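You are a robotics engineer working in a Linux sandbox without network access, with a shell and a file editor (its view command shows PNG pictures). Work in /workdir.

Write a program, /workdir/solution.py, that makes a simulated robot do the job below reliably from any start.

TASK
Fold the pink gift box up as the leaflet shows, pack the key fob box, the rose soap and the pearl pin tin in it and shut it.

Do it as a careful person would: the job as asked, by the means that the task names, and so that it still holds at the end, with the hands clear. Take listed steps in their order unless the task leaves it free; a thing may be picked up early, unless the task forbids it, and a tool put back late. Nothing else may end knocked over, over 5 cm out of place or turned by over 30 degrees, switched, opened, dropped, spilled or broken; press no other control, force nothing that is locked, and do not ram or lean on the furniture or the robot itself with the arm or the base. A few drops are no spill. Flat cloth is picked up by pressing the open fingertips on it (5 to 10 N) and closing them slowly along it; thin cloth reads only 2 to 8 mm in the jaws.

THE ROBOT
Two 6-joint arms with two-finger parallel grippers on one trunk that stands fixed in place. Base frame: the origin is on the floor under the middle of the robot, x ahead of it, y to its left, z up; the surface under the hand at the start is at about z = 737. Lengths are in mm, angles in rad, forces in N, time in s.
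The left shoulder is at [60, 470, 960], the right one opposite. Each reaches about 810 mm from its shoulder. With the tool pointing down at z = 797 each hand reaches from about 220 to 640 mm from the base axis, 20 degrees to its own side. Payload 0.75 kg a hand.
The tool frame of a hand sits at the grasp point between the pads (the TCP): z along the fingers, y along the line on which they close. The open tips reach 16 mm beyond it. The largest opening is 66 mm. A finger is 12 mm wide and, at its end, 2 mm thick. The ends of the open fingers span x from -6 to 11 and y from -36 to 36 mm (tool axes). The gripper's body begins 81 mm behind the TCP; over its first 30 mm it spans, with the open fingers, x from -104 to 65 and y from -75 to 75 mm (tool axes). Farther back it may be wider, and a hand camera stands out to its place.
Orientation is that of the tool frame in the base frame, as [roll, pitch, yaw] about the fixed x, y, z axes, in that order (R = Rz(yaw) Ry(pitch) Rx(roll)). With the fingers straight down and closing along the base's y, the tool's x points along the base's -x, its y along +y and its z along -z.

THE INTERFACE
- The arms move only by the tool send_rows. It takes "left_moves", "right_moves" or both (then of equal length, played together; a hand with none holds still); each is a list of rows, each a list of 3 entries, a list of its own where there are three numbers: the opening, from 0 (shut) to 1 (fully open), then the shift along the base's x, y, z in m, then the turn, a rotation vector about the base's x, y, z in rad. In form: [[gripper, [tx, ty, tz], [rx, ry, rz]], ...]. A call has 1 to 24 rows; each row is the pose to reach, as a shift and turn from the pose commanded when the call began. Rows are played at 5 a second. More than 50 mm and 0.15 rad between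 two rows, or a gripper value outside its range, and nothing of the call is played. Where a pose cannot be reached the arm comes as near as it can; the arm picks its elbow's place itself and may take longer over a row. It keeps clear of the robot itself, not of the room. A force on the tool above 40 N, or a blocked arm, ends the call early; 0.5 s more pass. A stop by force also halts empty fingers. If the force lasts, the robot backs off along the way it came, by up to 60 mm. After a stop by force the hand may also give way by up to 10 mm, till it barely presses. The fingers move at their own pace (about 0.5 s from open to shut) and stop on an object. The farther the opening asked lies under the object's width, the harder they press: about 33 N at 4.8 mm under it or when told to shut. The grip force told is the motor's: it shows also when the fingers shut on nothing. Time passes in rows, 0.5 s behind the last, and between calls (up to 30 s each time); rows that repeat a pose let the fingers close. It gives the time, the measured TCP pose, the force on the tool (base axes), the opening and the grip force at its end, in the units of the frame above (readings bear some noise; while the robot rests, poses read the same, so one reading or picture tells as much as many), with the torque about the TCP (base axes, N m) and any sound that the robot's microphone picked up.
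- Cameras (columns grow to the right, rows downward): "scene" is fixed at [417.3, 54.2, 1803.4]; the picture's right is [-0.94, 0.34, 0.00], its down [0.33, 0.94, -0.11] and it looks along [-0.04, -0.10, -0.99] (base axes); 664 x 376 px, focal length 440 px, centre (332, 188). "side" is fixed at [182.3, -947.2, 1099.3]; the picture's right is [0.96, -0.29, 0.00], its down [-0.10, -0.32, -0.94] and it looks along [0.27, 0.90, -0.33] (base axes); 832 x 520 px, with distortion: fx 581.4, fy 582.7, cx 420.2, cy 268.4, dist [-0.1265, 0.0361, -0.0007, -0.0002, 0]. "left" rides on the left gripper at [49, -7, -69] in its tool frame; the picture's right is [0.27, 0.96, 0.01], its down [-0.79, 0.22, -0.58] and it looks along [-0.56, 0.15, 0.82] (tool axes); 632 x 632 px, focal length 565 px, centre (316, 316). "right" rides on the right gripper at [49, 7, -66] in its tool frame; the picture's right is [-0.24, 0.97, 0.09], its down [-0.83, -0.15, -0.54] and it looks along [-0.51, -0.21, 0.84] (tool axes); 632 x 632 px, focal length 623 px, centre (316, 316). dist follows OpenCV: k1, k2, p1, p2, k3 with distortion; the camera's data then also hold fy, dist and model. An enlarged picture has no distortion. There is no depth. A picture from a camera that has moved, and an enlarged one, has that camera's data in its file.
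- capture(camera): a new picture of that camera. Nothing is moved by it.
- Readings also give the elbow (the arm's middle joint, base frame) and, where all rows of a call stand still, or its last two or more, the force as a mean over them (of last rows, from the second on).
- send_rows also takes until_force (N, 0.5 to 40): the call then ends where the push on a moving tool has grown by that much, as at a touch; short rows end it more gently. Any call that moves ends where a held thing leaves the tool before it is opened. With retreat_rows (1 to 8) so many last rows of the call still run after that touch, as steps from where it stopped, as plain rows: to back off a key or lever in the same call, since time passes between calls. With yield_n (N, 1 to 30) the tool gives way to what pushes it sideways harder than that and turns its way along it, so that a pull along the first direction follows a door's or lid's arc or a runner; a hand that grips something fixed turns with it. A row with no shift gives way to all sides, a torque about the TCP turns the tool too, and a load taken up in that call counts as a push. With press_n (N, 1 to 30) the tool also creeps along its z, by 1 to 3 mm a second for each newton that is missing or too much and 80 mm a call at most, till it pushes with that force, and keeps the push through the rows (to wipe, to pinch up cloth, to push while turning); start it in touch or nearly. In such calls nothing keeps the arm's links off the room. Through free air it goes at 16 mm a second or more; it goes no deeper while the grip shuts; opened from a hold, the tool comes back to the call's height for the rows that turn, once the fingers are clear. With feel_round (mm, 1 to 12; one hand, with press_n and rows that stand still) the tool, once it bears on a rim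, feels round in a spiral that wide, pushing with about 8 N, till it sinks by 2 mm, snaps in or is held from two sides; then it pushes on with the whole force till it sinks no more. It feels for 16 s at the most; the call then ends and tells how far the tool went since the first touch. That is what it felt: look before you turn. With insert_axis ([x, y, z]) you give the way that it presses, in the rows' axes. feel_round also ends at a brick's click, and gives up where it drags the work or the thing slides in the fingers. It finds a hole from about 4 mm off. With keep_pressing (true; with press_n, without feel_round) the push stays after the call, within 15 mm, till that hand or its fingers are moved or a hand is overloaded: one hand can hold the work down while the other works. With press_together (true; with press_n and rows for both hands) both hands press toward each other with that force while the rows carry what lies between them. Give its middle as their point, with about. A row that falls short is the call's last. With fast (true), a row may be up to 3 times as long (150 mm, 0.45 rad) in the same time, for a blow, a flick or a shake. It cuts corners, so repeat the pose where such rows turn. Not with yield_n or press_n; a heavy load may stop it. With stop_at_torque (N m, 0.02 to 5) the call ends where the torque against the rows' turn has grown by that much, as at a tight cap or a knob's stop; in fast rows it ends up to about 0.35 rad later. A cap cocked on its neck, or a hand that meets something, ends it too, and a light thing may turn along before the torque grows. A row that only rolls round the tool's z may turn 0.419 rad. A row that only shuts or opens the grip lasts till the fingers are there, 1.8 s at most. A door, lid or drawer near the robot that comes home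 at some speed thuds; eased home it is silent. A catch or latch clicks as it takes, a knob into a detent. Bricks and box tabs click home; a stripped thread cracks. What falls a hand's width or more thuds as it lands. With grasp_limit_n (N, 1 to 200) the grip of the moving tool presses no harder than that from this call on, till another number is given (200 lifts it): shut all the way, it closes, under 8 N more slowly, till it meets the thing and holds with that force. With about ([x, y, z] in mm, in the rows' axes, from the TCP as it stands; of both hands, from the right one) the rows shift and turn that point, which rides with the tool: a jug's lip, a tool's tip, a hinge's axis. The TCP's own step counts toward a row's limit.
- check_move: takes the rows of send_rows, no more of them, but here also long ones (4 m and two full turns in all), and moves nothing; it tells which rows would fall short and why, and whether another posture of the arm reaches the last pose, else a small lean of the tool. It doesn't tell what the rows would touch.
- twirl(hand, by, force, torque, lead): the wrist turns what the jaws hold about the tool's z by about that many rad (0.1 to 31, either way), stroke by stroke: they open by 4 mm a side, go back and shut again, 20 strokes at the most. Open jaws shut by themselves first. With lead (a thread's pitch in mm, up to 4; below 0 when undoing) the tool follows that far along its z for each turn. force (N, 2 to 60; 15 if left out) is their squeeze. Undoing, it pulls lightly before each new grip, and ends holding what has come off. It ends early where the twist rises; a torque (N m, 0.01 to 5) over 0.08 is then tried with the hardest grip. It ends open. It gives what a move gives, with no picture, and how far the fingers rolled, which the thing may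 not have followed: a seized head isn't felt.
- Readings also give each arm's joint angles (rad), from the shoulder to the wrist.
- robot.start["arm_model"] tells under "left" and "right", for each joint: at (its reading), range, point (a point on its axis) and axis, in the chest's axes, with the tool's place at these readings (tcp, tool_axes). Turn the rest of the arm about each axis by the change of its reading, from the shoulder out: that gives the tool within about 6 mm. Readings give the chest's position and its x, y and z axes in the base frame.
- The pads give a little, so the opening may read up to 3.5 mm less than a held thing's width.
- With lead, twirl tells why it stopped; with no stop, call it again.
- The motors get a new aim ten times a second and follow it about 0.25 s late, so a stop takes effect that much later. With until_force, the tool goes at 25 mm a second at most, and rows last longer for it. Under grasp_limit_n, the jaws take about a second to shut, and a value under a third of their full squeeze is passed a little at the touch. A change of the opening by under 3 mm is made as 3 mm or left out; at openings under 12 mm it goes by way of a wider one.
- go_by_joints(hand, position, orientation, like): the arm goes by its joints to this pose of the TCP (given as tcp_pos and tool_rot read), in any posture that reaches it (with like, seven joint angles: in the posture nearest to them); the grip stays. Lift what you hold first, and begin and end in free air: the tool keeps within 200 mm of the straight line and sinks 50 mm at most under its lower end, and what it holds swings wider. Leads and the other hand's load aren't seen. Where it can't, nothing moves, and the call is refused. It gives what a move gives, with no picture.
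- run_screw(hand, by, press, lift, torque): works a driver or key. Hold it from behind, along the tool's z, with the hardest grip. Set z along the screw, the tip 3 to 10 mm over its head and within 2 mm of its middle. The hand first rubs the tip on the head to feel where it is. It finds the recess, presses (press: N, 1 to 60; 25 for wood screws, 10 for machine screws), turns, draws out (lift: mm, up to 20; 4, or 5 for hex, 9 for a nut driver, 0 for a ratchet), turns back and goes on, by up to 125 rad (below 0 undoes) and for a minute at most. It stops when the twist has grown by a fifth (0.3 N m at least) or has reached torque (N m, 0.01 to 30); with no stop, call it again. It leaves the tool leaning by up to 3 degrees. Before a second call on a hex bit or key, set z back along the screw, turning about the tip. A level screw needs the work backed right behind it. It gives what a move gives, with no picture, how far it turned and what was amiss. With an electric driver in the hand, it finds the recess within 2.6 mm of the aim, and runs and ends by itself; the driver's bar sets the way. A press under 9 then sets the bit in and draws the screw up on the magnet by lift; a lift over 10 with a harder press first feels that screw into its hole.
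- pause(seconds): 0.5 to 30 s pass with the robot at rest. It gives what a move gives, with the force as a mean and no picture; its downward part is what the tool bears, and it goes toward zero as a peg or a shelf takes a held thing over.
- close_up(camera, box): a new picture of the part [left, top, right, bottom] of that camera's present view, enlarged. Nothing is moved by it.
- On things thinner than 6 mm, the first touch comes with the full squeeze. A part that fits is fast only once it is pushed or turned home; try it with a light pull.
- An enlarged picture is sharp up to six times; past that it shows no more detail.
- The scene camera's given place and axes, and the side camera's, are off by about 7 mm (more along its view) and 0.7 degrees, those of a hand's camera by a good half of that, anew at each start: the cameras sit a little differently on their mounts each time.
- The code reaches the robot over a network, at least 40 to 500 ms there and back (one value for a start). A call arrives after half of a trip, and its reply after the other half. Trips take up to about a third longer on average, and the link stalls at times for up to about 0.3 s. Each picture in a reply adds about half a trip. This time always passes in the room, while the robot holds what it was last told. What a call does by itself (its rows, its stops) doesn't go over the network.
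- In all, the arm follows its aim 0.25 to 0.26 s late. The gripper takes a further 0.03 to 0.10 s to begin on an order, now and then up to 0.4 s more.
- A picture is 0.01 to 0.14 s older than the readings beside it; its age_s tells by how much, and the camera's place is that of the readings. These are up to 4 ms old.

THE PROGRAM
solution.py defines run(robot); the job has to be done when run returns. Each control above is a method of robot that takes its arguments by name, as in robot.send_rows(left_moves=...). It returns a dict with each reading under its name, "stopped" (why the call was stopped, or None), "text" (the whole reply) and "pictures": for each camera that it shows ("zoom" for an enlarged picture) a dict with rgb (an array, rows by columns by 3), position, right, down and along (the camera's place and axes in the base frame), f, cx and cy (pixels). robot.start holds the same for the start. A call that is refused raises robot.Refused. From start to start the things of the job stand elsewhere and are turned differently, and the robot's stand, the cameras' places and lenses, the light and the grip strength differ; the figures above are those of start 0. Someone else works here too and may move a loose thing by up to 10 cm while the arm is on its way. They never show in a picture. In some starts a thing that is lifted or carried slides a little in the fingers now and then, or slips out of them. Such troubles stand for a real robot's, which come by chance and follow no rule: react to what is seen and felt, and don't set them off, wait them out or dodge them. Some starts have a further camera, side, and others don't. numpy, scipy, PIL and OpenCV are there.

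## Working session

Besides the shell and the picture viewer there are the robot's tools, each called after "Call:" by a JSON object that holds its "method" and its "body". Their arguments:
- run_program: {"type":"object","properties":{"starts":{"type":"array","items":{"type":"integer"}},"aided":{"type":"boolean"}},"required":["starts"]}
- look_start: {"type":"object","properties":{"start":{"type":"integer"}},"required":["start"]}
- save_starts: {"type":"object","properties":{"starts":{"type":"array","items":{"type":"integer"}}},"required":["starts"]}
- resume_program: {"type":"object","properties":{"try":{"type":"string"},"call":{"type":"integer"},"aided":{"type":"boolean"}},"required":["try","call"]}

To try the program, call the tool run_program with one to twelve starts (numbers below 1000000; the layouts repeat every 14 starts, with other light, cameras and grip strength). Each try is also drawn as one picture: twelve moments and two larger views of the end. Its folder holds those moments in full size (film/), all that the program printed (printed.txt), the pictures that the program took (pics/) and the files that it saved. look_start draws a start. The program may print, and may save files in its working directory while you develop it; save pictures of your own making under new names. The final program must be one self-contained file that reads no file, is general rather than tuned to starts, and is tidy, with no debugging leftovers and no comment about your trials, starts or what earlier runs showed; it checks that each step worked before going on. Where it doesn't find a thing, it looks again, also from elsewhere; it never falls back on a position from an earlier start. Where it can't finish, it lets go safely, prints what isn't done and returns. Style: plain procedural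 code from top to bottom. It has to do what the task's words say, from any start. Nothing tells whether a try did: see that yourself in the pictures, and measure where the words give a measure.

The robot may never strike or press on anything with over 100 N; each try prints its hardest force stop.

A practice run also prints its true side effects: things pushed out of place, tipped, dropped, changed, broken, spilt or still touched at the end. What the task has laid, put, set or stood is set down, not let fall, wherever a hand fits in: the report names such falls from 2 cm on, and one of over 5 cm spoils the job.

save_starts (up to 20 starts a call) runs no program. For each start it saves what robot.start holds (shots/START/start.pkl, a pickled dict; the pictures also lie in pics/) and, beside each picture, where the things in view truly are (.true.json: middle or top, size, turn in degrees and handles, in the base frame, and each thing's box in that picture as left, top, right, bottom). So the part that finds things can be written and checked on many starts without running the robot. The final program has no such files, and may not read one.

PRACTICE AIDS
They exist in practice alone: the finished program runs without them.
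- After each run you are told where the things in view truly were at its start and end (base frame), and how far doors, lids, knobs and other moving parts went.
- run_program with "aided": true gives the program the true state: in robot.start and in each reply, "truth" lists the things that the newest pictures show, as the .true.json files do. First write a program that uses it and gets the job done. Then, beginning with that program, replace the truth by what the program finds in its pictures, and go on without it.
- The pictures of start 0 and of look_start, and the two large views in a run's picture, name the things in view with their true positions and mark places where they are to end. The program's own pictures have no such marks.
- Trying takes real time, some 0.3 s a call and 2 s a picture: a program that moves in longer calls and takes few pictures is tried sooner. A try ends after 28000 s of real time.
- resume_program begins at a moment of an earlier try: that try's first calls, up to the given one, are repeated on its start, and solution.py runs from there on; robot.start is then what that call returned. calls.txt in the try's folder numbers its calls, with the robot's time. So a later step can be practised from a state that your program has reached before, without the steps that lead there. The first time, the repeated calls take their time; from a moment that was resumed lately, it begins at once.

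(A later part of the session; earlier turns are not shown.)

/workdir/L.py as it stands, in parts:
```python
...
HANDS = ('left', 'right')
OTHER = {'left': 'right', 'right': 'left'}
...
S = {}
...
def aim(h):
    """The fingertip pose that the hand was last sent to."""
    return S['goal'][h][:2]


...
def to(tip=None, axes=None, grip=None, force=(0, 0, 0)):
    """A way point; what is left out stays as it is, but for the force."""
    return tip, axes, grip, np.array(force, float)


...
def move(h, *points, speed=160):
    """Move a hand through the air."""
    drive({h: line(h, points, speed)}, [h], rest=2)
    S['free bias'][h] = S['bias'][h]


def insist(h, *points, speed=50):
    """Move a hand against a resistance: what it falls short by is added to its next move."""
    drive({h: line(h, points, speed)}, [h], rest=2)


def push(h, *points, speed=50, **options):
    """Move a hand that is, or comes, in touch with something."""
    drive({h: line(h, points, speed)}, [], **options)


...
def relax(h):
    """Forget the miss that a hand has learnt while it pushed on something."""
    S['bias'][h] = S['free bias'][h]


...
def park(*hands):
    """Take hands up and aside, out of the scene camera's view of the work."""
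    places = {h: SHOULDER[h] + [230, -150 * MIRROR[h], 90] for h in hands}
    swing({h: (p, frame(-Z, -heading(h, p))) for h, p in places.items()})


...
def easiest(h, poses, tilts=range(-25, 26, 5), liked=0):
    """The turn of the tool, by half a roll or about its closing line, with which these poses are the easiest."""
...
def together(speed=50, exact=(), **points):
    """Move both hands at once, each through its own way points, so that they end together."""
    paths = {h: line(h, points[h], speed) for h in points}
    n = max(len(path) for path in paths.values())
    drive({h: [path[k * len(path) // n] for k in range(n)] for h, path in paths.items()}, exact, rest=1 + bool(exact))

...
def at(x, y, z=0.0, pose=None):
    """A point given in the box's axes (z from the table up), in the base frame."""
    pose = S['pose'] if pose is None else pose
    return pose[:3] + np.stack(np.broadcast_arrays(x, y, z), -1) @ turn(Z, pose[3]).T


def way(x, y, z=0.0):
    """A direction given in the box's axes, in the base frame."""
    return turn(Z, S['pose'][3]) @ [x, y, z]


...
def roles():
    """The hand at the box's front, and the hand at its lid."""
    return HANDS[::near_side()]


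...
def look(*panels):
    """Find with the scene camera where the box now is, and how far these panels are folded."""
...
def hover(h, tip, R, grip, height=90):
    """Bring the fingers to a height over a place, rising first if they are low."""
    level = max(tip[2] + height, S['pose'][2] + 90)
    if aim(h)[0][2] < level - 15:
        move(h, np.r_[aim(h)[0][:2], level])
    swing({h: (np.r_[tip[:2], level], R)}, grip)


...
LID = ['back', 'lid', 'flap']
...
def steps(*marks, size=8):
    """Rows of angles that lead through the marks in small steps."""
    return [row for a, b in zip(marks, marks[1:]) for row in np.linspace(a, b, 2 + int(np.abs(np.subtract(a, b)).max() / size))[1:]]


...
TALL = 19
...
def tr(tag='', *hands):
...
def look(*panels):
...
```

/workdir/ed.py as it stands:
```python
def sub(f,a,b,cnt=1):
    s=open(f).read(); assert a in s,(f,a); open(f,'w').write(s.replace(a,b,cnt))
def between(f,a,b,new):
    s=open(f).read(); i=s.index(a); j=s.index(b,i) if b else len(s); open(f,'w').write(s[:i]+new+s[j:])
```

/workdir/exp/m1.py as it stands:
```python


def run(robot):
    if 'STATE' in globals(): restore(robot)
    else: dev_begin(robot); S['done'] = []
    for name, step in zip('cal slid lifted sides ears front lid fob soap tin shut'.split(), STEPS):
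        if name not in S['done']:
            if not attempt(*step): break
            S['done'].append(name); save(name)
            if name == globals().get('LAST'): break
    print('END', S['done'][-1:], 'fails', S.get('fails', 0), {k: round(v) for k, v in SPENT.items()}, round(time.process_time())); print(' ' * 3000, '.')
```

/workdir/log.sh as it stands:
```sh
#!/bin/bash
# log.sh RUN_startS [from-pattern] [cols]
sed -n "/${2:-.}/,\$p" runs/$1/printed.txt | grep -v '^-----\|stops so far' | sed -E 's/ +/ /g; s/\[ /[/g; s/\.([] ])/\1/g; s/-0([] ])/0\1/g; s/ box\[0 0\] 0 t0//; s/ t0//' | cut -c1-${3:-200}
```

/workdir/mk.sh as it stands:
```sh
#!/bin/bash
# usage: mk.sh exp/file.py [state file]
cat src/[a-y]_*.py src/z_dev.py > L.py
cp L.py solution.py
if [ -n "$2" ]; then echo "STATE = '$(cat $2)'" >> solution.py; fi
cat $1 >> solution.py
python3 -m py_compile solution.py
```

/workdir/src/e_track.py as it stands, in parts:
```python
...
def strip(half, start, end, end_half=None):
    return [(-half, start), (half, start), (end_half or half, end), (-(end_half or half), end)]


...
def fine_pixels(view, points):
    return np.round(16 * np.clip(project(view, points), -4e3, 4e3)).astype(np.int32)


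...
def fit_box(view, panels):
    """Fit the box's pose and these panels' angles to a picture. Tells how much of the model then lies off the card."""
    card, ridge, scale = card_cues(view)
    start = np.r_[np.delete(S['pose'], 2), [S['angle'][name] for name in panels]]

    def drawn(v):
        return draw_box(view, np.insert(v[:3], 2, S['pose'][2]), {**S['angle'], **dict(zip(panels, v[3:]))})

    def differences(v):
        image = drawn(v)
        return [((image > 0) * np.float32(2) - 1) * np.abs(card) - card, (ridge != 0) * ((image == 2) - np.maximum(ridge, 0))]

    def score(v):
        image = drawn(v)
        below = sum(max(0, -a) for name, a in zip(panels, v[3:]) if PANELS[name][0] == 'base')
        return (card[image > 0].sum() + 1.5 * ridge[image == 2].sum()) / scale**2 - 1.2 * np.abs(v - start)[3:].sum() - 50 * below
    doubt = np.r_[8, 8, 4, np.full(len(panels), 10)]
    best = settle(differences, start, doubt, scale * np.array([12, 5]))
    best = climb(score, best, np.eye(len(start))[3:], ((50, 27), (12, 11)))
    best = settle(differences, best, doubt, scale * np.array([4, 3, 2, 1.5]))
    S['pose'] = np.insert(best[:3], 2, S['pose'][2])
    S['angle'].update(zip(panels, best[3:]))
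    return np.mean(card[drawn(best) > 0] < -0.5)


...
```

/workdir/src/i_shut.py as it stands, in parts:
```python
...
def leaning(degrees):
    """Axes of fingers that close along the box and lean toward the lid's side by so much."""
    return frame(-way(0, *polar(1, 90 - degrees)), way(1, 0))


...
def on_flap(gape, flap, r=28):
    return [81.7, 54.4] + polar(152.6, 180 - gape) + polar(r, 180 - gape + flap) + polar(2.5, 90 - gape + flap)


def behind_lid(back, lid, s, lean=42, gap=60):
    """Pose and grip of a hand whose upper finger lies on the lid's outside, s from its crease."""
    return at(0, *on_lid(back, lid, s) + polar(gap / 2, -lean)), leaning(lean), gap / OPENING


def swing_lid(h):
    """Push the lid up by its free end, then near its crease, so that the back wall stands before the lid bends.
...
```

```bash
cd /workdir && cat src/h_gift.py src/h_pack.py; ls runs/074_start10/pics | head -3
```

```text
# ---------------------------------------------------------------- finding the gifts

FOB, SOAP, TIN = GIFTS = ('key fob box', 'rose soap', 'pearl pin tin')
SIZES = {FOB: (86, 46), SOAP: (71, 46), TIN: (54, 54)}
RADII = {FOB: 50, SOAP: 43, TIN: 29}
LIKENESS = {FOB: 0.5, SOAP: 0.2, TIN: 0.5}
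TALL = 19
GRID = np.dstack(np.mgrid[-64:65:2, -64:65:2])


def tones(picture, table):
    """Redness and lightness of each pixel, next to the green table's."""
    ratio = np.log((picture + 8) / (table + 8)).astype(np.float32)
    return ratio[..., 0] - ratio[..., 1], ratio[..., 1]


def patch(name, yaw, longer=0, wider=0, x=0, y=0):
    """A gift's shape from above, at 2 mm a pixel, made longer and wider by so much."""
    u, v = np.moveaxis((GRID - [x, y]) @ turn(Z, yaw)[:2, :2], 2, 0)
    length, breadth = np.add(SIZES[name], (longer, wider)) / 2
    inside = (1 - np.hypot(u / length, v / breadth)) * length if name == TIN else np.minimum(length - np.abs(u), breadth - np.abs(v))
    return np.clip(inside / 2 + 0.5, 0, 1).astype(np.float32)


def spot_gift(view, name, middle, reach, taken=()):
    """The best likeness of a gift within reach of a point and away from the taken places, or None."""
    corner, level = np.subtract(middle[:2], reach) - 64, S['pose'][2] + 0.6 * TALL
    shown = dict(view, rgb=view['rgb'] * (1 - view['hidden'][..., None]))
    picture = from_above(shown, corner - 0.5, 2 * np.add(reach, (65, 65)), 1, level)
    seen = cv2.erode(np.float32(picture.max(2) > 0), disc(5))[::2, ::2]
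    red, light = tones(cv2.resize(picture, None, fx=0.5, fy=0.5, interpolation=cv2.INTER_AREA), S['table'][view['camera']])
    rosy, ground = np.clip(3.5 * red - 1.3, 0, 1) * seen, np.clip(1.8 - 12 * red, 0, 1) * seen
    bright = np.clip(6 * light - 0.1, 0, 1) * np.clip(12 * red - 0.4, 0, 1)
    own = seen * (np.clip(-0.7 - 2.5 * light, 0, 1) * (1 - rosy) * (1 - ground) if name == FOB else bright)

    def mean(image, weights):
        return cv2.matchTemplate(image, weights / weights.sum(), cv2.TM_CCORR)
    choices = []
    for yaw in range(0, 1 if name == TIN else 180, 9):
        if name == SOAP:
            core, ends = patch(name, yaw, -26, -6), patch(name, yaw, -3, -6) - patch(name, yaw, -15, -6)
            score = np.minimum(1.2 * mean(own, core), 1.5 * mean(rosy, ends)) - mean(rosy, core) / 2
        else:
            score = mean(own - rosy / 2, patch(name, yaw, -4, -4))
        score -= mean(own + 0.3 * (1 - ground), patch(name, yaw, 28, 28) - patch(name, yaw, 14, 14))
        for place in taken:
            cv2.circle(score, ((place[:2] - corner - 64) / 2).astype(int).tolist()[::-1], 18, -1, -1)
        choices.append((score.max(), np.unravel_index(score.argmax(), score.shape), yaw))
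    score, (i, j), yaw = max(choices, key=lambda c: c[0])
    if score < LIKENESS[name] * (0.5 if np.max(reach) > 100 else 1):
        print('   no', name, 'score %.2f' % score)  # DEV
        return None
    card = cv2.morphologyEx(np.uint8(red > 0.4), cv2.MORPH_OPEN, disc(9)) * (1 - own)
    shape = (np.clip(16 * red - 1, 0, 1) * (1 - card))[i:i + 65, j:j + 65]
    fit = settle(lambda v: [2 * (patch(name, *v) - shape) * seen[i:i + 65, j:j + 65]], np.r_[yaw, 0, 0, 0, 0], np.full(5, 12), (3, 1.5))
    place = np.r_[corner + 64 + [2 * i, 2 * j] + fit[3:], S['pose'][2]]
    return dict(name=name, place=place, yaw=fit[0], sized=np.abs(fit[1:3] - 2).max() < 14, score=score, fit=fit)


def search_views():
    """Pictures of the table: by the scene camera, then by each hand from several places."""
    yield scene_view()
    for h in HANDS:
        for bearing in (-5, 20, 45):
            out = turn(Z, MIRROR[h] * bearing) @ X
            swing({h: (SHOULDER[h] + 270 * out + 90 * Z, frame(-Z, -out))}, 1.0)
            yield hand_view(h)
        park(h)


def find_gift(name):
    """Look for a gift till a close picture bears it out."""
    taken = [gift['place'] for other, gift in S['gifts'].items() if other != name]
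    for view in search_views():
        wrong = []
        while len(wrong) < 3 and (gift := spot_gift(view, name, (450, 0), (320, 560), taken + wrong)):
            wrong.append(gift['place'])
            if view['camera'] == 'scene':
                gift = spot_gift(scene_view([gift['place'] + 85 * d for d in (X, -X, Y, -Y)]), name, gift['place'], 14)
            if gift and gift['sized']:
                gift_note(gift)  # DEV
                S['gifts'][name] = gift
                return gift
    raise RuntimeError('the %s is not to be found' % name)


# ---------------------------------------------------------------- moving the gifts

# For each gift: its place in the box (toward the robot, toward the lid) and the ways it may lie there.
PLACES = {FOB: (-33, 2, (90, 270)), SOAP: (37, -24, (0, 180)), TIN: (32, 40, (90, 270))}
# Points on the outside of a hand, from its fingertips in the tool's axes: fingers, rail, cameras, wrist.
HULL = np.array([(x, side * (28 + 0.4 * d), -d) for d in range(6, 96, 6) for x in (5 + 0.18 * d, -5 - 0.42 * d) for side in (1, -1)] +
                [(x, y, -d) for x in (-35, 25) for y in range(-75, 76, 25) for d in (95, 125)] +
                [(x, y, -d) for x, d in ((62, 85), (62, 105), (-65, 110), (-95, 110), (-120, 125), (-120, 155)) for y in (-25, 0, 25)] +
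                [(x, y, -d) for x in (-40, 30) for y in (-35, 35) for d in (160, 200, 240)])


def room(tip, R, panels=PANELS):
    """How near a hand in this pose comes to these panels of the box."""
    points = tip + HULL @ R.T
    gaps = []
    for name in panels:
        axes, low, high = S['bounds'][name]
        gaps.append(np.maximum(0, np.maximum(low - points @ axes, points @ axes - high)))
    return np.linalg.norm(gaps, axis=2).min()


def carry_path(h, name, first, stops):
    """Poses that take a gift through stops (x, y, spin), or None where the lid or the arm's reach forbids it.

    The gift stays low, rises only for the tray's walls, and leans only where the arm is stretched."""
    far = np.r_[0, np.cumsum(np.linalg.norm(np.diff(stops, axis=0), axis=1) + 1e-3)]
    path = []
    for d in np.linspace(0, far[-1], 4 + int(far[-1] / 25)):
        x, y, spin = [np.interp(d, far, values) for values in np.transpose(stops)]
        place, R = np.array([x, y, S['pose'][2] + 36]), turn(Z, spin) @ first
        if S['angle']['front'] > 45 and np.linalg.norm(np.maximum(0, np.abs(in_box(place)[:2]) - 88)) < RADII[name] + 35:
            place[2] += 38
        beyond = np.linalg.norm(place - (WRIST + TIP[2]) * R[:, 2] - SHOULDER[h]) - 580
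        lean = np.clip(beyond / 3.3, 0, min(d, far[-1] - d, 70) / 2)
        place, R = place + 0.6 * lean * Z, turn(cross(heading(h, place), Z), lean) @ R
        if x < 240 or strain(h, place, R) > 1.15 or room(place, R, ['lid', 'flap'] + WINGS) < 22:
            return None
        path.append((place, R))
    return path if np.abs(np.diff([tip_joints(h, *pose) for pose in path], axis=0)).max() < 1.5 else None


def grips(gift, place, yaws):
    """Ways (cost, hand, axes, spin) to take a gift and lay it on a place at one of these yaws, the easiest first."""
    start, choices = gift['place'], []
    for h in HANDS:
        for yaw in np.arange(0, 360, 20) if gift['name'] == TIN else gift['yaw'] + np.array([0, 180]):
            for tilt in range(-40, 41, 10):
                first = frame(-Z, turn(Z, yaw) @ X) @ turn(Y, tilt)
                picking = max(strain(h, start + z * Z, first) for z in (5, 90))
                if picking > 1.15 or room(start + 4 * Z, first) < 1:
                    continue
                for spin in [(last - yaw) % 360 - back for last in yaws for back in (0, 360)]:
                    last = turn(Z, spin) @ first
                    worst = max(picking, *[strain(h, place + z * Z, last) for z in (5, 75)])
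                    rolls = np.degrees([tip_joints(h, start, first)[5], tip_joints(h, place, last)[5]])
                    if worst < 1.15 and abs(spin) < 200 and room(place + 4 * Z, last) > 1:
                        choices.append((2 * worst**2 + abs(tilt) / 60 + np.abs(rolls).max() / 570 + abs(spin) / 900, h, first, spin))
    return sorted(choices, key=lambda c: c[0])


def plan_carry(gift, place, yaws):
    """The cost, the hand and the path that take a gift to a place, straight or by a lane beside the lid, or None."""
    S['bounds'] = {name: (R, (faces @ R).min((0, 1)), (faces @ R).max((0, 1))) for name, (R, faces) in folded(S['pose'], S['angle']).items()}
    straight = gift['place'][:2] + np.outer([0, 0.2, 0.85, 1], (place - gift['place'])[:2])
    lanes = [np.array([straight[0], (x, straight[1, 1]), (x, at(0, y)[1]), straight[3]]) for x in range(470, 600, 25) for y in (70, 20)]
    for cost, h, first, spin in grips(gift, place, yaws)[:12]:
        for lane in [straight] + lanes:
            for share in ([0, 0.2, 0.85, 1], [0, 1, 1, 1], [0, 0, 0, 1]):
                if path := carry_path(h, gift['name'], first, np.c_[lane, spin * np.array(share)]):
                    return cost + np.abs(lane - straight).max() / 300, h, path
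    return None


def pick(h, gift, R):
    """Look at a gift from close by, and take it if it still lies there. Tells whether the hand holds it."""
    hover(h, gift['place'] + 20 * R[:, 0] - 80 * R[:, 2], R, 1, height=0)
    seen = spot_gift(hand_view(h), gift['name'], gift['place'], 30)
    gift_note(seen, gift)  # DEV
    if not seen or np.linalg.norm(seen['place'] - gift['place']) > 22:
        return False
    spin = 0 if gift['name'] == TIN else (seen['yaw'] - gift['yaw'] + 90) % 180 - 90
    if abs(spin) > 15:
        return False
    tip = seen['place'] + (4 + 5 * abs(R[2, 0]) + CARD * in_tray(seen['place'])) * Z
    move(h, to(tip + 26 * Z, turn(Z, spin) @ R))
    move(h, tip + 20 * Z)
    push(h, tip, rest=2)
    if tip_now(h)[2] > tip[2] + 8:
        return False
    push(h, to(grip=0), rest=6, grasp_limit_n=14)
    tr('held' + G(h), h)  # DEV
    return abs(width(h) - SIZES[gift['name']][1]) < 9


def carry(gift, h, path):
    """Take a gift along a path and set it down."""
    print('   carry', gift['name'], h, path[0][0][:2].round(), path[-1][0][:2].round(), 'tilt %.0f strain %.2f' % (np.degrees(np.arcsin(path[0][1][2, 0])), max(strain(h, *p) for p in path)))  # DEV
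    if pick(h, gift, path[0][1]):
        held, (place, R) = width(h), path[-1]
        place = np.r_[place[:2], S['pose'][2] + 4 + 5 * abs(R[2, 0]) + CARD * in_tray(place)]
        move(h, *[to(*pose) for pose in path], speed=120)
        if width(h) > held - 5:
            move(h, place + 24 * Z, speed=80)
            push(h, place - Z, to(force=-2 * Z), speed=30)
        tr('down' + G(h), h)  # DEV
        push(h, to(grip=min(1, (held + 9) / OPENING)), to(), to(), path[-1][0], speed=100, grasp_limit_n=200)
        move(h, *[to(tip + 15 * Z, R) for tip, R in path[::-1]])
    else:
        let_go(h, 1, 40)
    park(h)


def free_places(gift, outlines, near):
    """The best places on the bare table, clear of these outlines: near a point, easy to reach and in the open."""
    step, corner, radius = 4, np.array([150, -560]), RADII[gift['name']]
    picture = from_above(scene_view(), corner, (160, 280), step, S['pose'][2])
    red, light = tones(picture, S['table']['scene'])
    blue = cv2.blur(np.float32(tones(picture[..., ::-1], S['table']['scene'][::-1])[0] > 0.15), (15, 15))
    bare, clear = np.uint8((red < 0.07) & (light > -0.7) & (light < 0.2)), np.ones(red.shape, np.uint8)

    def cells(points):
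        return ((points[..., :2] - corner) / step)[..., ::-1].round().astype(np.int32)
    cv2.circle(bare, cells(gift['place']).tolist(), (radius + 12) // step, 1, -1)
    for outline in outlines:
        cv2.fillPoly(clear, [cells(outline)], 0)
    for name in set(GIFTS) - {gift['name']}:
        cv2.circle(clear, cells(S['gifts'][name]['place']).tolist(), (RADII[name] + 8) // step, 0, -1)
    low = 1 - cv2.morphologyEx(np.uint8((light > 0.2) & (red < 0.3)), cv2.MORPH_OPEN, disc(4)) * clear
    gaps = [step * cv2.distanceTransform(mask, cv2.DIST_L2, 5) - radius for mask in (cv2.medianBlur(bare, 3), clear, low | bare)]
    choices = []
    for i, j in 3 * np.argwhere(((gaps[0] > 8) & (gaps[1] > 14))[::3, ::3]):
        place = np.r_[corner + [step * i, step * j], S['pose'][2]]
        reach = min(np.linalg.norm((place - SHOULDER[h])[:2]) for h in HANDS)
        dislike = 3 * max(0, reach - 500) + 6 * max(0, 115 - radius - gaps[2][i, j]) + 150 * blue[i, j]
        if place[0] > 300 and np.linalg.norm(place - gift['place']) > 25:
            choices.append((np.linalg.norm(place[:2] - near[:2]) + dislike, place))
    places = []
    for _, place in sorted(choices, key=lambda c: c[0]):
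        if len(places) < 8 and all(np.linalg.norm(place - p) > 30 for p in places):
            places.append(place)
    return places


def plan_aside(gift, places, suits):
    """The hand and the path that take a gift to the first of these places where it then suits, or None."""
    for place in places:
        if plan := plan_carry(gift, place, gift['yaw'] + np.arange(0, 360, 30)):
            _, h, path = plan
            if suits(dict(gift, place=place, yaw=gift['yaw'] + np.degrees(rvec(path[-1][1] @ path[0][1].T)[2]))):
                return h, path
    return None


def set_aside(gift, outlines, suits=bool):
    """Take a gift to a free place that suits, or to where the other hand can take it there.

    One that no hand can grip is drawn nearer by its top. The box lies in the first of the outlines now."""
    free = free_places(gift, outlines, gift['place'])
    require(free, 'there is no room to set the %s aside' % gift['name'])
    plan = plan_aside(gift, free, suits)
    plan = plan or plan_aside(gift, free_places(gift, outlines[:1], (400, 0)), lambda moved: plan_aside(moved, free[:2], suits))
    if plan:
        return carry(gift, *plan)
    h = min(HANDS, key=lambda h: np.linalg.norm(gift['place'] - SHOULDER[h]))
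    step = min(free, key=lambda p: np.linalg.norm(p - gift['place'] + 90 * heading(h, p))) - gift['place']
    print('   DRAW', gift['name'], h, step)  # DEV
    hold_down(h, gift['place'] + TALL * Z, cross(Z, heading(h, gift['place'])), 4, 0.25)
    push(h, to(aim(h)[0] + step * min(1, 110 / np.linalg.norm(step)), force=-4 * Z))
    let_go(h, 0.25)
    park(h)


def clear_room(poses):
    """Set those gifts aside that lie where the blank is to be slid and folded."""
    outlines = [np.float32(at(*BLANK.T, pose=pose)[:, :2]) for pose in poses]

    def depth(name):
        return RADII[name] + max(cv2.pointPolygonTest(outline, S['gifts'][name]['place'][:2].tolist(), True) for outline in outlines)
    for _ in range(8):
        in_the_way = [name for name in GIFTS if depth(name) > 0]
        if not in_the_way:
            return
        name = min(in_the_way, key=depth)
        set_aside(S['gifts'][name], outlines)
        find_gift(name)
    raise RuntimeError('the gifts are still in the way')


def packed(name):
    """Whether the scene camera sees something that hides the card at a gift's place in the box."""
    x, y, _ = PLACES[name]
    view = scene_view([at(0, 0) + 120 * d for d in (X, -X, Y, -Y)])
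    points = at(x * near_side() + GRID[..., 0] / 4, y + GRID[..., 1] / 4, TALL)
    print('   packed? %s %.2f' % (name, sample(card_cues(view)[0], project(view, points)).mean()))  # DEV
    return sample(card_cues(view)[0], project(view, points)).mean() < 0.45


def plan_packing(gift):
    x, y, yaws = PLACES[gift['name']]
    return plan_carry(gift, at(x * near_side(), y), S['pose'][3] + np.array(yaws))


def pack(name):
    """Put a gift at its place in the box, by way of a handier place on the table if need be."""
    for _ in range(4):
        look()
        if packed(name):
            S['gifts'][name]['place'] = at(PLACES[name][0] * near_side(), PLACES[name][1])
            return
        gift = find_gift(name)
        if plan := plan_packing(gift):
            carry(gift, *plan[1:])
        else:
            set_aside(gift, [at(*np.transpose(strip(150, -150, 260)))], plan_packing)
    raise RuntimeError('the %s is not in the box' % name)

567_zoom.json
567_zoom.png
568_zoom.json
```

View /workdir/runs/074_start10/pics/567_zoom.png

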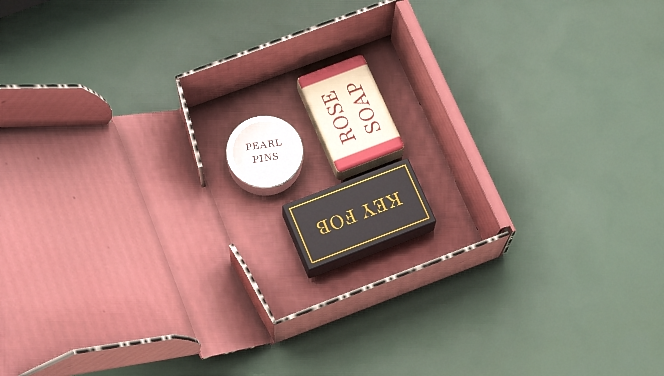

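```bash
cd /workdir && cat t7.py
```

```text
from L import *
import json,sys
from PIL import Image
def pic(path):
    d=json.load(open(path.replace('.png','.json'))); d['rgb']=np.array(Image.open(path).convert('RGB'))
    return shifted(view_of({'pictures':{'zoom':d}},'zoom'),S['scene'])
if __name__=='__main__':
    load('runs/%s/%s.state'%(sys.argv[1],sys.argv[2]))
    v=pic('runs/%s/pics/%s_zoom.png'%(sys.argv[1],sys.argv[3]))
    print(S['pose'],fit_box(v,[]),S['pose'])
    card=card_cues(v)[0]; im=v['rgb'].astype(np.uint8).copy()
    im[cv2.morphologyEx(np.uint8(draw_box(v,S['pose'],S['angle'])>0),cv2.MORPH_GRADIENT,np.ones((2,2)))>0]=(255,255,0)
    cv2.imwrite('v/a.png',cv2.resize(np.hstack([im[...,::-1],np.dstack([np.uint8(127+127*card)]*3)]),None,fx=.7,fy=.7,interpolation=cv2.INTER_AREA))
```

```bash
cd /workdir && python3 - <<'E'
from ed import *
sub('src/e_track.py', "    start = np.r_[np.delete(S['pose'], 2), [S['angle'][name] for name in panels]]\n", """    if S['clicks']:  # gifts may now hide the tray's floor
        for cue in (card, ridge):
            cv2.fillConvexPoly(cue, fine_pixels(view, at(*np.transpose(strip(68, -68, 68)), TALL)), 0, shift=4)
    start = np.r_[np.delete(S['pose'], 2), [S['angle'][name] for name in panels]]
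""")
E
./mk.sh exp/m1.py runs/073_start10/tin.state; python3 t7.py 073_start10 tin 567 2>&1 | tail -2
```

```text
                ~~~~^^^^^^^^^^^^^^^^^^^^^^^^^^^^^^
FileNotFoundError: [Errno 2] No such file or directory: 'runs/073_start10/pics/567_zoom.json'
```

Call:
{"method": "resume_program", "body": {"try": "073_start10", "call": 512, "aided": true}}

```text
start 10: the program ran to its end; ended at 1053 s after 26 calls; force stops 0; side effects: none; picture: runs/075_start10/film.png
truly, at the start (base frame, mm): pink gift box middle [401.0, -68.0, 739.0], turned 150.0 degrees; key fob box middle [507.0, 230.0, 747.0], turned -21.0 degrees; pink gift box inside top [400.0, -70.0, 740.0], turned 150.0 degrees; rose soap middle [295.0, 312.0, 747.0], turned 125.0 degrees; pearl pin tin middle [400.0, 308.0, 746.0], turned 67.0 degrees; pink gift box back wall middle [347.0, -162.0, 739.0], turned to -0.0 degrees (shut 90.0, open 0.0); pink gift box right side middle [303.0, -12.0, 739.0], turned to -0.0 degrees (shut 90.0, open 0.0); pink gift box right back ear middle [250.0, -105.0, 739.0], turned to 0.0 degrees (shut 90.0, open 0.0); pink gift box front wall middle [455.0, 26.0, 739.0], turned to -0.0 degrees (shut 90.0, open 0.0); pink gift box left side middle [499.0, -125.0, 739.0], turned to -0.0 degrees (shut 90.0, open 0.0); pink gift box right front ear middle [357.0, 81.0, 739.0], turned to -0.0 degrees (shut 90.0, open 0.0); pink gift box left back ear middle [446.0, -218.0, 739.0], turned to 0.0 degrees (shut 90.0, open 0.0); pink gift box lid middle [296.0, -252.0, 739.0], turned to 0.0 degrees (shut 90.0, open 0.0); pink gift box wall top middle [470.0, 51.0, 739.0], turned to -0.0 degrees (shut 90.0, open 0.0); pink gift box right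 lid wing middle [206.0, -204.0, 739.0], turned to 0.0 degrees (shut 90.0, open 0.0); pink gift box inner wall middle [485.0, 77.0, 739.0], turned to -0.0 degrees (shut 90.0, open 0.0)
truly, at the end (base frame, mm): pink gift box middle [357.0, 2.0, 739.0], turned -178.0 degrees; rose soap middle [320.0, 27.0, 750.0], turned -177.0 degrees; pearl pin tin middle [326.0, -38.0, 749.0], turned 79.0 degrees; grey plug middle [221.0, -563.0, 743.0], turned -6.0 degrees
truly, parts that move: pink gift box back wall turns from 90 (shut) to 0 (open) degrees: -0 at the start, -0 to 90.5 on the way, 86.6 at the end; pink gift box right side turns from 90 (shut) to 0 (open) degrees: -0 at the start, -0 to 88.7 on the way, 88.7 at the end; pink gift box right back ear turns from 90 (shut) to 0 (open) degrees: 0 at the start, 0 to 90.1 on the way, 89.4 at the end; pink gift box front wall turns from 90 (shut) to 0 (open) degrees: -0 at the start, -0 to 90.3 on the way, 89.7 at the end; pink gift box left side turns from 90 (shut) to 0 (open) degrees: -0 at the start, -0 to 88.9 on the way, 88.9 at the end; pink gift box right front ear turns from 90 (shut) to 0 (open) degrees: -0 at the start, -0 to -0 on the way, -0 at the end; pink gift box left back ear turns from 90 (shut) to 0 (open) degrees: 0 at the start, 0 to 90.1 on the way, 89.4 at the end; pink gift box lid turns from 90 (shut) to 0 (open) degrees: 0 at the start, 0 to 89.7 on the way, 81.1 at the end
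                                                                                                                                                                                                                                                                                                                                                                                                                                                                                                                                                                                                                                                                                                                                                                                                                                                                                                                                                                                                                                                                                                                                                                                                                                                                                                                                                                                                                                                                                                                                                                                                                                                                                                                                                                                                                                                                                                                                                                                                                                                                                                                                                                                                                                                                                                                                                                                                                                                                                                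                                                                                                  .
```

```bash
cd /workdir && ./log.sh 075_start10 "" 220 | head -30; ls runs/075_start10/film
```

```text
[513] LOOK [355 15 180] moved [0 1 0] err [1 1 0] bw 30(~33) lid 14(~8) flap 45(49)
[517] behind box[1 1] 0 | r [-1.3 258.6 89 ] e[-1.3 1.2 2 ] F[2 1 1]
[518] raised Lbe=88 bw=70 lid=19 box[1 1] 0 | r [-1.9 129.6 136.1] e[-1.9 1.4 -0.6] F[3 3 2]
[519] half Rbe=89 bw=83 box[1 -2] 0 | r [-4.8 105.3 66.7] e[-4.8 1.6 0.7] F[1 2 2]
[520] over Lbe=90 bw=90 lid=54 box[-3 -5] 2 | r [-10.7 70.3 62.8] e[-10.7 7 2 ] F[3 7 2] | l [-2.4 -89.5 29.9] e[-2.4 -4.5 -2.1] F[3 -4 2]
[521] above lid=48 flap=66 box[-1 -13] 1 | r [-8.3 65.5 65.1] e[-8.3 2.3 4.4] F[3 7 11] | l [-4.3 -89.2 133.7] e[-4.3 -5.4 -3.1] F[7 -8 -1]
[524] folded bw=87 lid=58 flap=107 box[2 -12] 2 | r [-5.4 63.4 64.7] e[-5.4 0.1 3.9] F[1 3 3] | l [0.7 -69.7 91.4] e[0.7 1.2 1.3] F[2 -5 1]
[525] folded flap=111 box[2 -12] 2 | r [-5.4 62.5 63.4] e[-5.4 -0.7 2.6] F[0 3 8] | l [0.4 -68.2 86.7] e[0.4 -1.9 -1.6] F[1 -4 0]
[526] folded flap=113 box[2 -12] 2 | r [-5.4 62.6 63.5] e[-5.4 -0.7 2.8] F[-1 2 9] | l [0.5 -66.3 87.1] e[0.5 -1.9 -0.7] F[3 -5 0]
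[527] folded flap=116 box[2 -12] 2 | r [-5.4 62.8 63.5] e[-5.4 -0.5 2.8] F[-5 0 9] | l [0.4 -63.8 87 ] e[0.4 0.6 -0.8] F[4 -7 -2]
[528] tucked lid=72 box[4 -11] 1 | r [-2.4 63.5 61 ] e[-2.4 2.9 4 ] F[-1 3 9] | l [2.7 -66.8 63.4] e[2.7 3.1 1.3] F[-1 -2 2]
[529] released flap=108 box[-6 -8] 0 | r [-11.6 62.6 63.4] e[-11.6 2 6.5] F[0 6 6] | l [-8.8 -66.2 107.6] e[-8.8 -14.2 -2.4] F[7 -15 3]
[534] pressed lid=90 flap=90 box[-6 12] 3 | r [-18 73 59.8] e[-18 12.4 2.8] F[2 13 10] | l [-2.9 -60.4 53.9] e[-2.9 -5.4 -2.1] F[-1 -20 5]
[538] LOOK [352 1 182] moved [-3 -14 2] err [0 1 0] bw 85(~87) lid 81(~81)
SAVED shut call 538
END ['shut'] fails 2 {'close_up': 1, 'send_rows': 65, 'pause': 2} 2
 .
00_1001s.png
01_1001s.png
02_1001s.png
03_1001s.png
04_1001s.png
05_1001s.png
06_1053s.png
07_1053s.png
08_1053s.png
09_1053s.png
10_1053s.png
11_1053s.png
```

View /workdir/runs/075_start10/film.png

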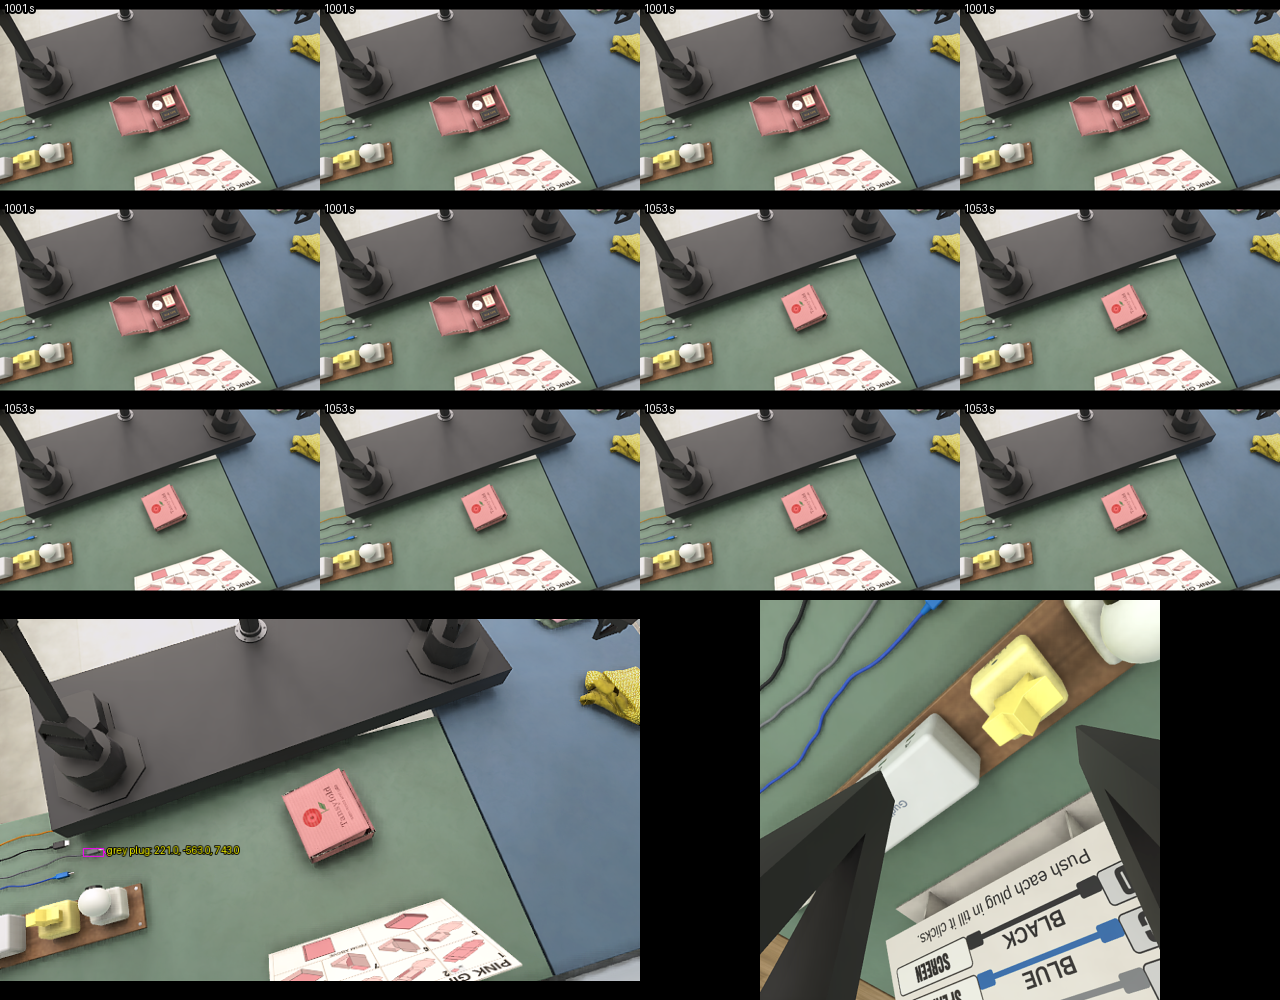

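```bash
cd /workdir; grep -l "tucked" runs/*/printed.txt; for r in $(grep -l "tucked" runs/0[0-6]*/printed.txt | tail -3); do echo == $r; grep -A8 "tucked" $r | cut -c1-200 | grep -v "^ *\.$"; grep -B4 "tucked" $r | cut -c1-120 | head -4; done
```

```text
runs/064_start4/printed.txt
runs/065_start4/printed.txt
runs/066_start4/printed.txt
runs/072_start5/printed.txt
runs/073_start10/printed.txt
runs/075_start10/printed.txt
== runs/064_start4/printed.txt
[398] tucked Rbe=90.0 bw=90.5 lid=72.2 Lw=89.0 Rw~95.2 flap=89.6 box[-3.  3.] 0 t0 | r [-5.8 63.8 59.5] e[-5.8  3.1  2.5] F[6. 9. 8.] | l [ -4.8 -77.1  63.3] e[-4.8 -6.2  1.1] F[-1. -4.  5.]
[400] released Rbe=90.0 bw=90.5 lid=75.6 Lw=89.0 Rw=95.0 flap=50.6 box[-3.  3.] 0 t0 | r [-5.4 63.2 57.2] e[-5.4  2.5  0.2] F[2. 4. 3.] | l [ -3.4 -43.3 131.9] e[-3.4  8.7 21.9] F[ 3. -4.  0.]
[402] pressed Rbe=90.0 bw=90.5 lid=87.6 Lw=89.0 Rw=95.0 flap=14.3 box[-2.  2.] 0 t0 | r [-3.1 62.4 55.8] e[-3.1  1.8 -1.2] F[1. 3. 2.] | l [  0.3 -55.1  61.2] e[ 0.3 -0.1  5.2] F[-6.  6. 11.]
[407] end Rbe~89.2 bw~84.0 lid~65.6 Lw~89.0 Rw~95.0 flap~32.5 box[ 0. -3.] 0 t0
[393] above Rbe=90.0 bw=90.5 lid=62.1 Lw=89.0 Rw=95.2 flap=48.7 box[-1. -3.] -1 t0 | r [-3.2 63.7 61.2] e[-3.2  0.4  0.4
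SAVED above call 393
[395] folded Rbe=89.3 bw=85.8 lid=74.9 Lw=89.0 Rw=95.2 flap=80.4 box[-3.  1.] -1 t0 | r [-3.5 65.2 58.5] e[-3.5  1.9 -2.
[396] servo Rbe=89.3 bw=85.8 lid=74.9 Lw=89.0 Rw=95.2 flap=80.4 box[-3.  1.] -1 t0 | r [-3.5 65.2 58.5] e[-3.5  1.9 -2.3
== runs/065_start4/printed.txt
[405] tucked Rbe=89.5 bw=87.9 lid=79.9 Lw=89.0 Rw=94.9 flap=103.3 box[3. 0.] 0 t0 | r [ 0.7 62.2 57.9] e[0.7 1.5 0.9] F[3. 8. 1.] | l [  3.6 -68.4  63.5] e[3.6 1.5 1.4] F[-1. -3.  4.]
[407] released Rbe=89.4 bw=86.2 lid=78.1 Lw=89.0 Rw=94.9 flap=92.7 box[ 1. -3.] 0 t0 | r [-0.8 61.4 59. ] e[-0.8  0.7  2. ] F[0. 2. 0.] | l [ -4.2 -42.4 131.2] e[-4.2  9.6 21.2] F[ 5. -4. -0.]
[409] pressed Rbe=89.4 bw=87.3 lid=88.6 Lw=89.0 Rw=94.6 flap=90.3 box[ 1. -3.] 0 t0 | r [ 0.1 60.7 59. ] e[0.1 0.1 2. ] F[ 1.  1. -1.] | l [  0.2 -52.1  66.3] e[ 0.2  2.9 10.3] F[-0.  1.  2.]
[414] end Rbe~89.4 bw~87.4 lid~88.8 Lw~89.0 Rw~94.6 flap~90.1 box[ 1. -3.] 0 t0
[397] folded Rbe=89.3 bw=85.7 lid=74.6 Lw=89.0 Rw=95.1 flap=70.0 box[-1. -1.] -1 t0 | r [-2.7 64.3 59.2] e[-2.7  1.1 -1.
[399] folded Rbe=89.3 bw=85.6 lid=73.9 Lw=89.0 Rw=95.1 flap=87.3 box[-2.  1.] -1 t0 | r [-2.9 65.8 59.1] e[-2.9  2.5 -1.
[401] folded Rbe=89.3 bw=85.6 lid=73.8 Lw=89.0 Rw=95.1 flap=91.3 box[-2.  1.] -1 t0 | r [-2.9 65.6 59.3] e[-2.9  2.3 -1.
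[403] folded Rbe=89.3 bw=85.6 lid=73.4 Lw=89.0 Rw=95.1 flap=97.3 box[0. 0.] 0 t0 | r [-2.7 65.1 59.4] e[-2.7  1.8 -1.4] 
== runs/066_start4/printed.txt
[405] tucked Rbe=89.4 bw=86.7 lid=82.1 Lw=89.0 Rw=94.8 flap=97.4 box[2. 1.] 1 t0 | r [-0.4 63.6 57.7] e[-0.4  2.9  0.7] F[ 4.  8. -0.] | l [  3.5 -69.   65. ] e[3.5 0.9 2.9] F[-1. -2.  2.]
[407] released Rbe=89.4 bw=86.8 lid=82.8 Lw=89.0 Rw=94.8 flap=92.7 box[ 2. -2.] 1 t0 | r [-0.7 62.2 55.3] e[-0.7  1.5 -1.7] F[3. 4. 1.] | l [ -2.1 -53.3 109.2] e[-2.1 -1.3 -0.8] F[ 4. -4. -1.]
[409] pressed Rbe=89.9 bw=88.1 lid=94.4 Lw=88.8 Rw=94.3 flap=85.5 box[ 3. -2.] 1 t0 | r [-0.7 62.2 55.3] e[-0.7  1.5 -1.7] F[2. 3. 1.] | l [  3.  -61.9  50.2] e[ 3.  -6.9 -5.8] F[-4.  4. 10.]
[414] end Rbe~89.5 bw~87.8 lid~94.7 Lw~88.8 Rw~94.3 flap~85.1 box[ 4. -4.] 2 t0
[397] folded Rbe=89.3 bw=85.7 lid=74.1 Lw=89.0 Rw=95.0 flap=72.3 box[-1. -1.] -1 t0 | r [-2.4 64.5 59.7] e[-2.4  1.2 -1.
[399] folded Rbe=89.3 bw=85.6 lid=73.6 Lw=89.0 Rw=95.0 flap=86.2 box[-1.  1.] -1 t0 | r [-2.1 65.8 59. ] e[-2.1  2.5 -1.
[401] folded Rbe=89.3 bw=85.8 lid=73.6 Lw=89.0 Rw=95.0 flap=94.7 box[-1.  1.] -1 t0 | r [-2.5 65.2 58.3] e[-2.5  1.9 -2.
[403] folded Rbe=89.3 bw=85.6 lid=74.0 Lw=89.0 Rw=95.0 flap=94.7 box[-1.  1.] -1 t0 | r [-2.6 65.4 58.2] e[-2.6  2.1 -2.
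```

```bash
cd /workdir && python3 - <<'E'
from ed import *
between('src/i_shut.py', "def swing_lid(h):", None, '''def swing_lid(h):
    """Push the lid up by its free end, then near its crease, so that the back wall stands before the lid bends.

    Gives the turn of the tool that it has used."""
    back, lid = S['angle']['back'], S['angle']['lid']
    rise = max(0, 90 - back - lid)
    marks = ((back, lid, 135, 42, 60), (back + 0.6 * rise, lid + 0.4 * rise, 120, 42, 60), (82, min(lid + 12, 42), 33, 42, 60),
             (89, 45, 42, 42, 60), (90, 65, 45, 35, 54))
    poses = [behind_lid(*row) for row in [marks[0], *steps(*marks, size=12)]]
    change = easiest(h, [p[:2] for p in poses[::2]])
    path = [to(p, R @ change, grip) for p, R, grip in poses]
    start = path[0][0] + way(0, 55, -12)
    hover(h, start, *path[0][1:3], height=80)
    move(h, start, path[0][0] + way(0, 8, -12))
    push(h, *path[1:], speed=90)
    for _ in range(2):
        together(40, HANDS, left=[to()], right=[to()])
    tr('over', h, OTHER[h])  # DEV
    return change


def shut_lid():
    """One hand swings the lid over the tray, the other folds its flap in behind the front wall."""
    front, rear = roles()
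    look(*LID)
    flap = S['angle']['flap']
    stop = at(0, -85, 32)
    change = easiest(front, [(stop, leaning(-45)), (at(0, -85, 120), leaning(-28)), (at(0, -55, 56), leaning(-10))])
    hover(front, at(0, -100, 32), leaning(-45) @ change, 0, height=60)
    move(front, at(0, -100, 32), stop)
    turned = swing_lid(rear)

    def behind(*row):
        tip, R, grip = behind_lid(*row)
        return to(tip, R @ turned, grip)
    relax(front)
    move(front, at(0, -135, 45), to(at(0, -150, 130), leaning(-28) @ change))
    tr('away', rear, front)  # DEV
    S['angle'].update(back=89, lid=63)
    look('lid')
    insist(rear, behind(90, 65, 45, 35, 54))
    move(front, at(0, *on_flap(25, flap)) + 28 * Z, at(0, *on_flap(25, flap)) + 14 * Z)
    tr('above', rear, front)  # DEV
    push(front, *[at(0, *on_flap(*row)) for row in steps((27, flap), (25, flap + 8), (24, 80))], speed=40)
    for angle in (92, 102, 105):
        together(40, HANDS, **{front: [at(0, *on_flap(23.5, angle))], rear: [to()]})
        tr('folded', rear, front)  # DEV
    together(25, **{front: [at(0, *on_flap(*row)) for row in ((19, 105), (13.5, 101))], rear: [behind(90, 68, 45, 33, 53), behind(90, 77, 45, 26, 50)]})
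    tr('tucked', rear, front)  # DEV
    insist(rear, to())
    tr('tucked', rear, front)  # DEV
    relax(front)
    move(front, at(0, -92, 72), to(at(0, -92, 130), leaning(-15) @ change), at(0, -50, 130), speed=100)
    tr('released', rear, front)  # DEV
    for z in (75, 62, 57, 56, 56):
        insist(front, at(0, -52, z), speed=50)
    tr('pressed', rear, front)  # DEV
    relax(front)
    relax(rear)
    together(100, **{front: [at(0, -60, 130)], rear: [aim(rear)[0] + way(0, 30, 70)]})
    tr('free', rear, front)  # DEV
    S['angle'].update(back=90, lid=90, flap=90)
    park(*HANDS)
    S['robot'].pause(seconds=3)
    look('back', 'lid')


''')
E
./mk.sh exp/m1.py runs/073_start10/tin.state
```

```text
(no output)
```

Call:
{"method": "resume_program", "body": {"try": "073_start10", "call": 512, "aided": true}}

```text
start 10: the program ran to its end; ended at 1056 s after 29 calls; force stops 0; side effects: none; picture: runs/076_start10/film.png
truly, at the start (base frame, mm): pink gift box middle [401.0, -68.0, 739.0], turned 150.0 degrees; key fob box middle [507.0, 230.0, 747.0], turned -21.0 degrees; pink gift box inside top [400.0, -70.0, 740.0], turned 150.0 degrees; rose soap middle [295.0, 312.0, 747.0], turned 125.0 degrees; pearl pin tin middle [400.0, 308.0, 746.0], turned 67.0 degrees; pink gift box back wall middle [347.0, -162.0, 739.0], turned to -0.0 degrees (shut 90.0, open 0.0); pink gift box right side middle [303.0, -12.0, 739.0], turned to -0.0 degrees (shut 90.0, open 0.0); pink gift box right back ear middle [250.0, -105.0, 739.0], turned to 0.0 degrees (shut 90.0, open 0.0); pink gift box front wall middle [455.0, 26.0, 739.0], turned to -0.0 degrees (shut 90.0, open 0.0); pink gift box left side middle [499.0, -125.0, 739.0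], turned to -0.0 degrees (shut 90.0, open 0.0); pink gift box right front ear middle [357.0, 81.0, 739.0], turned to -0.0 degrees (shut 90.0, open 0.0); pink gift box left back ear middle [446.0, -218.0, 739.0], turned to 0.0 degrees (shut 90.0, open 0.0); pink gift box lid middle [296.0, -252.0, 739.0], turned to 0.0 degrees (shut 90.0, open 0.0); pink gift box wall top middle [470.0, 51.0, 739.0], turned to -0.0 degrees (shut 90.0, open 0.0); pink gift box right lid wing middle [206.0, -204.0, 739.0], turned to 0.0 degrees (shut 90.0, open 0.0); pink gift box inner wall middle [485.0, 77.0, 739.0], turned to -0.0 degrees (shut 90.0, open 0.0)
truly, at the end (base frame, mm): pink gift box middle [355.0, 28.0, 739.0], turned 180.0 degrees; key fob box middle [388.0, 32.0, 750.0], turned -90.0 degrees; pink gift box inside top [355.0, 27.0, 740.0], turned 180.0 degrees; rose soap middle [319.0, 55.0, 750.0], turned 180.0 degrees; pearl pin tin middle [323.0, -9.0, 749.0], turned 77.0 degrees; grey plug middle [221.0, -563.0, 743.0], turned -6.0 degrees
truly, parts that move: pink gift box back wall turns from 90 (shut) to 0 (open) degrees: -0 at the start, -0 to 90.5 on the way, 84.7 at the end; pink gift box right side turns from 90 (shut) to 0 (open) degrees: -0 at the start, -0 to 88.7 on the way, 88.7 at the end; pink gift box right back ear turns from 90 (shut) to 0 (open) degrees: 0 at the start, 0 to 90.1 on the way, 89.2 at the end; pink gift box front wall turns from 90 (shut) to 0 (open) degrees: -0 at the start, -0 to 90.4 on the way, 89.7 at the end; pink gift box left side turns from 90 (shut) to 0 (open) degrees: -0 at the start, -0 to 89.2 on the way, 89.2 at the end; pink gift box right front ear turns from 90 (shut) to 0 (open) degrees: -0 at the start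, -0 to -0 on the way, -0 at the end; pink gift box left back ear turns from 90 (shut) to 0 (open) degrees: 0 at the start, 0 to 90.1 on the way, 89.2 at the end; pink gift box lid turns from 90 (shut) to 0 (open) degrees: 0 at the start, 0 to 89.5 on the way, 68.6 at the end
                                                                                                                                                                                                                                                                                                                                                                                                                                                                                                                                                                                                                                                                                                                                                                                                                                                                                                                                                                                                                                                                                                                                                                                                                                                                                                                                                                                                                                                                                                                                                                                                                                                                                                                                                                                                                                                                                                                                                                                                                                                                                                                                                                                                           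                                                                                                                                                                                                                                                                                                                                                                                       .
```

```bash
cd /workdir && ./log.sh 076_start10 "" 220 | head -30
```

```text
[513] LOOK [355 15 180] moved [0 1 0] err [1 1 0] bw 30(~33) lid 14(~8) flap 45(49)
[521] over Lbe=90 Rbe=90 bw=90 lid=64 box[0 -3] -1 | r [-1.2 64.7 60.3] e[-1.2 0.6 0.2] F[2 5 3] | l [-3.6 -87.1 30.8] e[-3.6 -2.1 -1.2] F[4 -6 2]
[522] away top=75 box[4 -7] -2 | r [3.1 61.1 60.6] e[3.1 -3 0.4] F[3 3 3] | l [-1.5 -148.9 133 ] e[-1.5 1.1 3 ] F[0 -1 -4]
[523] LOOK [352 23 178] moved [-4 8 -2] err [0 1 0] lid 64(63)
[525] above box[4 -8] -1 | r [2.6 60 61.2] e[2.6 -4.1 1 ] F[-5 -2 -2] | l [3 -83.7 121.1] e[3 0.1 -4.7] F[2 -1 1]
[527] folded bw=86 lid=76 flap=64 box[0 -2] -3 | r [4.3 61.8 59.2] e[4.3 -2.3 -1 ] F[-3 -2 -2] | l [-6.1 -76.5 91.5] e[-6.1 -5.7 1.4] F[4 -6 2]
[528] folded flap=75 box[0 2] -2 | r [1.6 65 58.9] e[1.6 1 -1.3] F[-3 -2 -3] | l [-5.9 -70.8 87.4] e[-5.9 -4.6 -0.9] F[4 -7 1]
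[529] folded flap=81 box[0 4] 0 | r [-0.9 66.7 58.6] e[-0.9 2.6 -1.6] F[-2 0 -2] | l [-3.6 -67.4 87.8] e[-3.6 -2.5 -0.1] F[3 -8 3]
[530] tucked box[-3 5] 2 | r [-7 69.4 59.5] e[-7 8.5 3.5] F[9 19 10] | l [-4.7 -65.6 81.9] e[-4.7 4.8 19.8] F[6 -17 31]
[531] tucked box[-3 5] 2 | r [-7.2 69.4 59.5] e[-7.2 8.5 3.5] F[8 19 9] | l [-4.7 -65.7 81.8] e[-4.7 4.7 19.7] F[7 -17 30]
[532] released bw=90 flap=49 box[0 0] 1 | r [-0.3 59.7 59.1] e[-0.3 -1.2 3.1] F[3 5 2] | l [-1.5 -51.7 131 ] e[-1.5 -1.7 1 ] F[6 -6 -1]
[537] pressed lid=90 flap=-31 box[0 0] 1 | r [-0.5 59.7 59 ] e[-0.5 -1.2 3 ] F[4 6 2] | l [-1.9 -51.8 57.6] e[-1.9 0.2 1.6] F[2 -4 16]
[538] free bw=85 lid=69 flap=-5 box[1 -2] 2 | r [0.7 91.6 124.7] e[0.7 0.8 -1.3] F[-4 -4 -2] | l [-0.4 -59.1 129.1] e[-0.4 0.9 -0.9] F[0 1 -4]
[541] LOOK [350 26 179] moved [-1 3 1] err [0 1 -1] bw 49(~85) lid 122(~69)
SAVED shut call 541
END ['shut'] fails 2 {'close_up': 1, 'send_rows': 68, 'pause': 2} 3
 .
```

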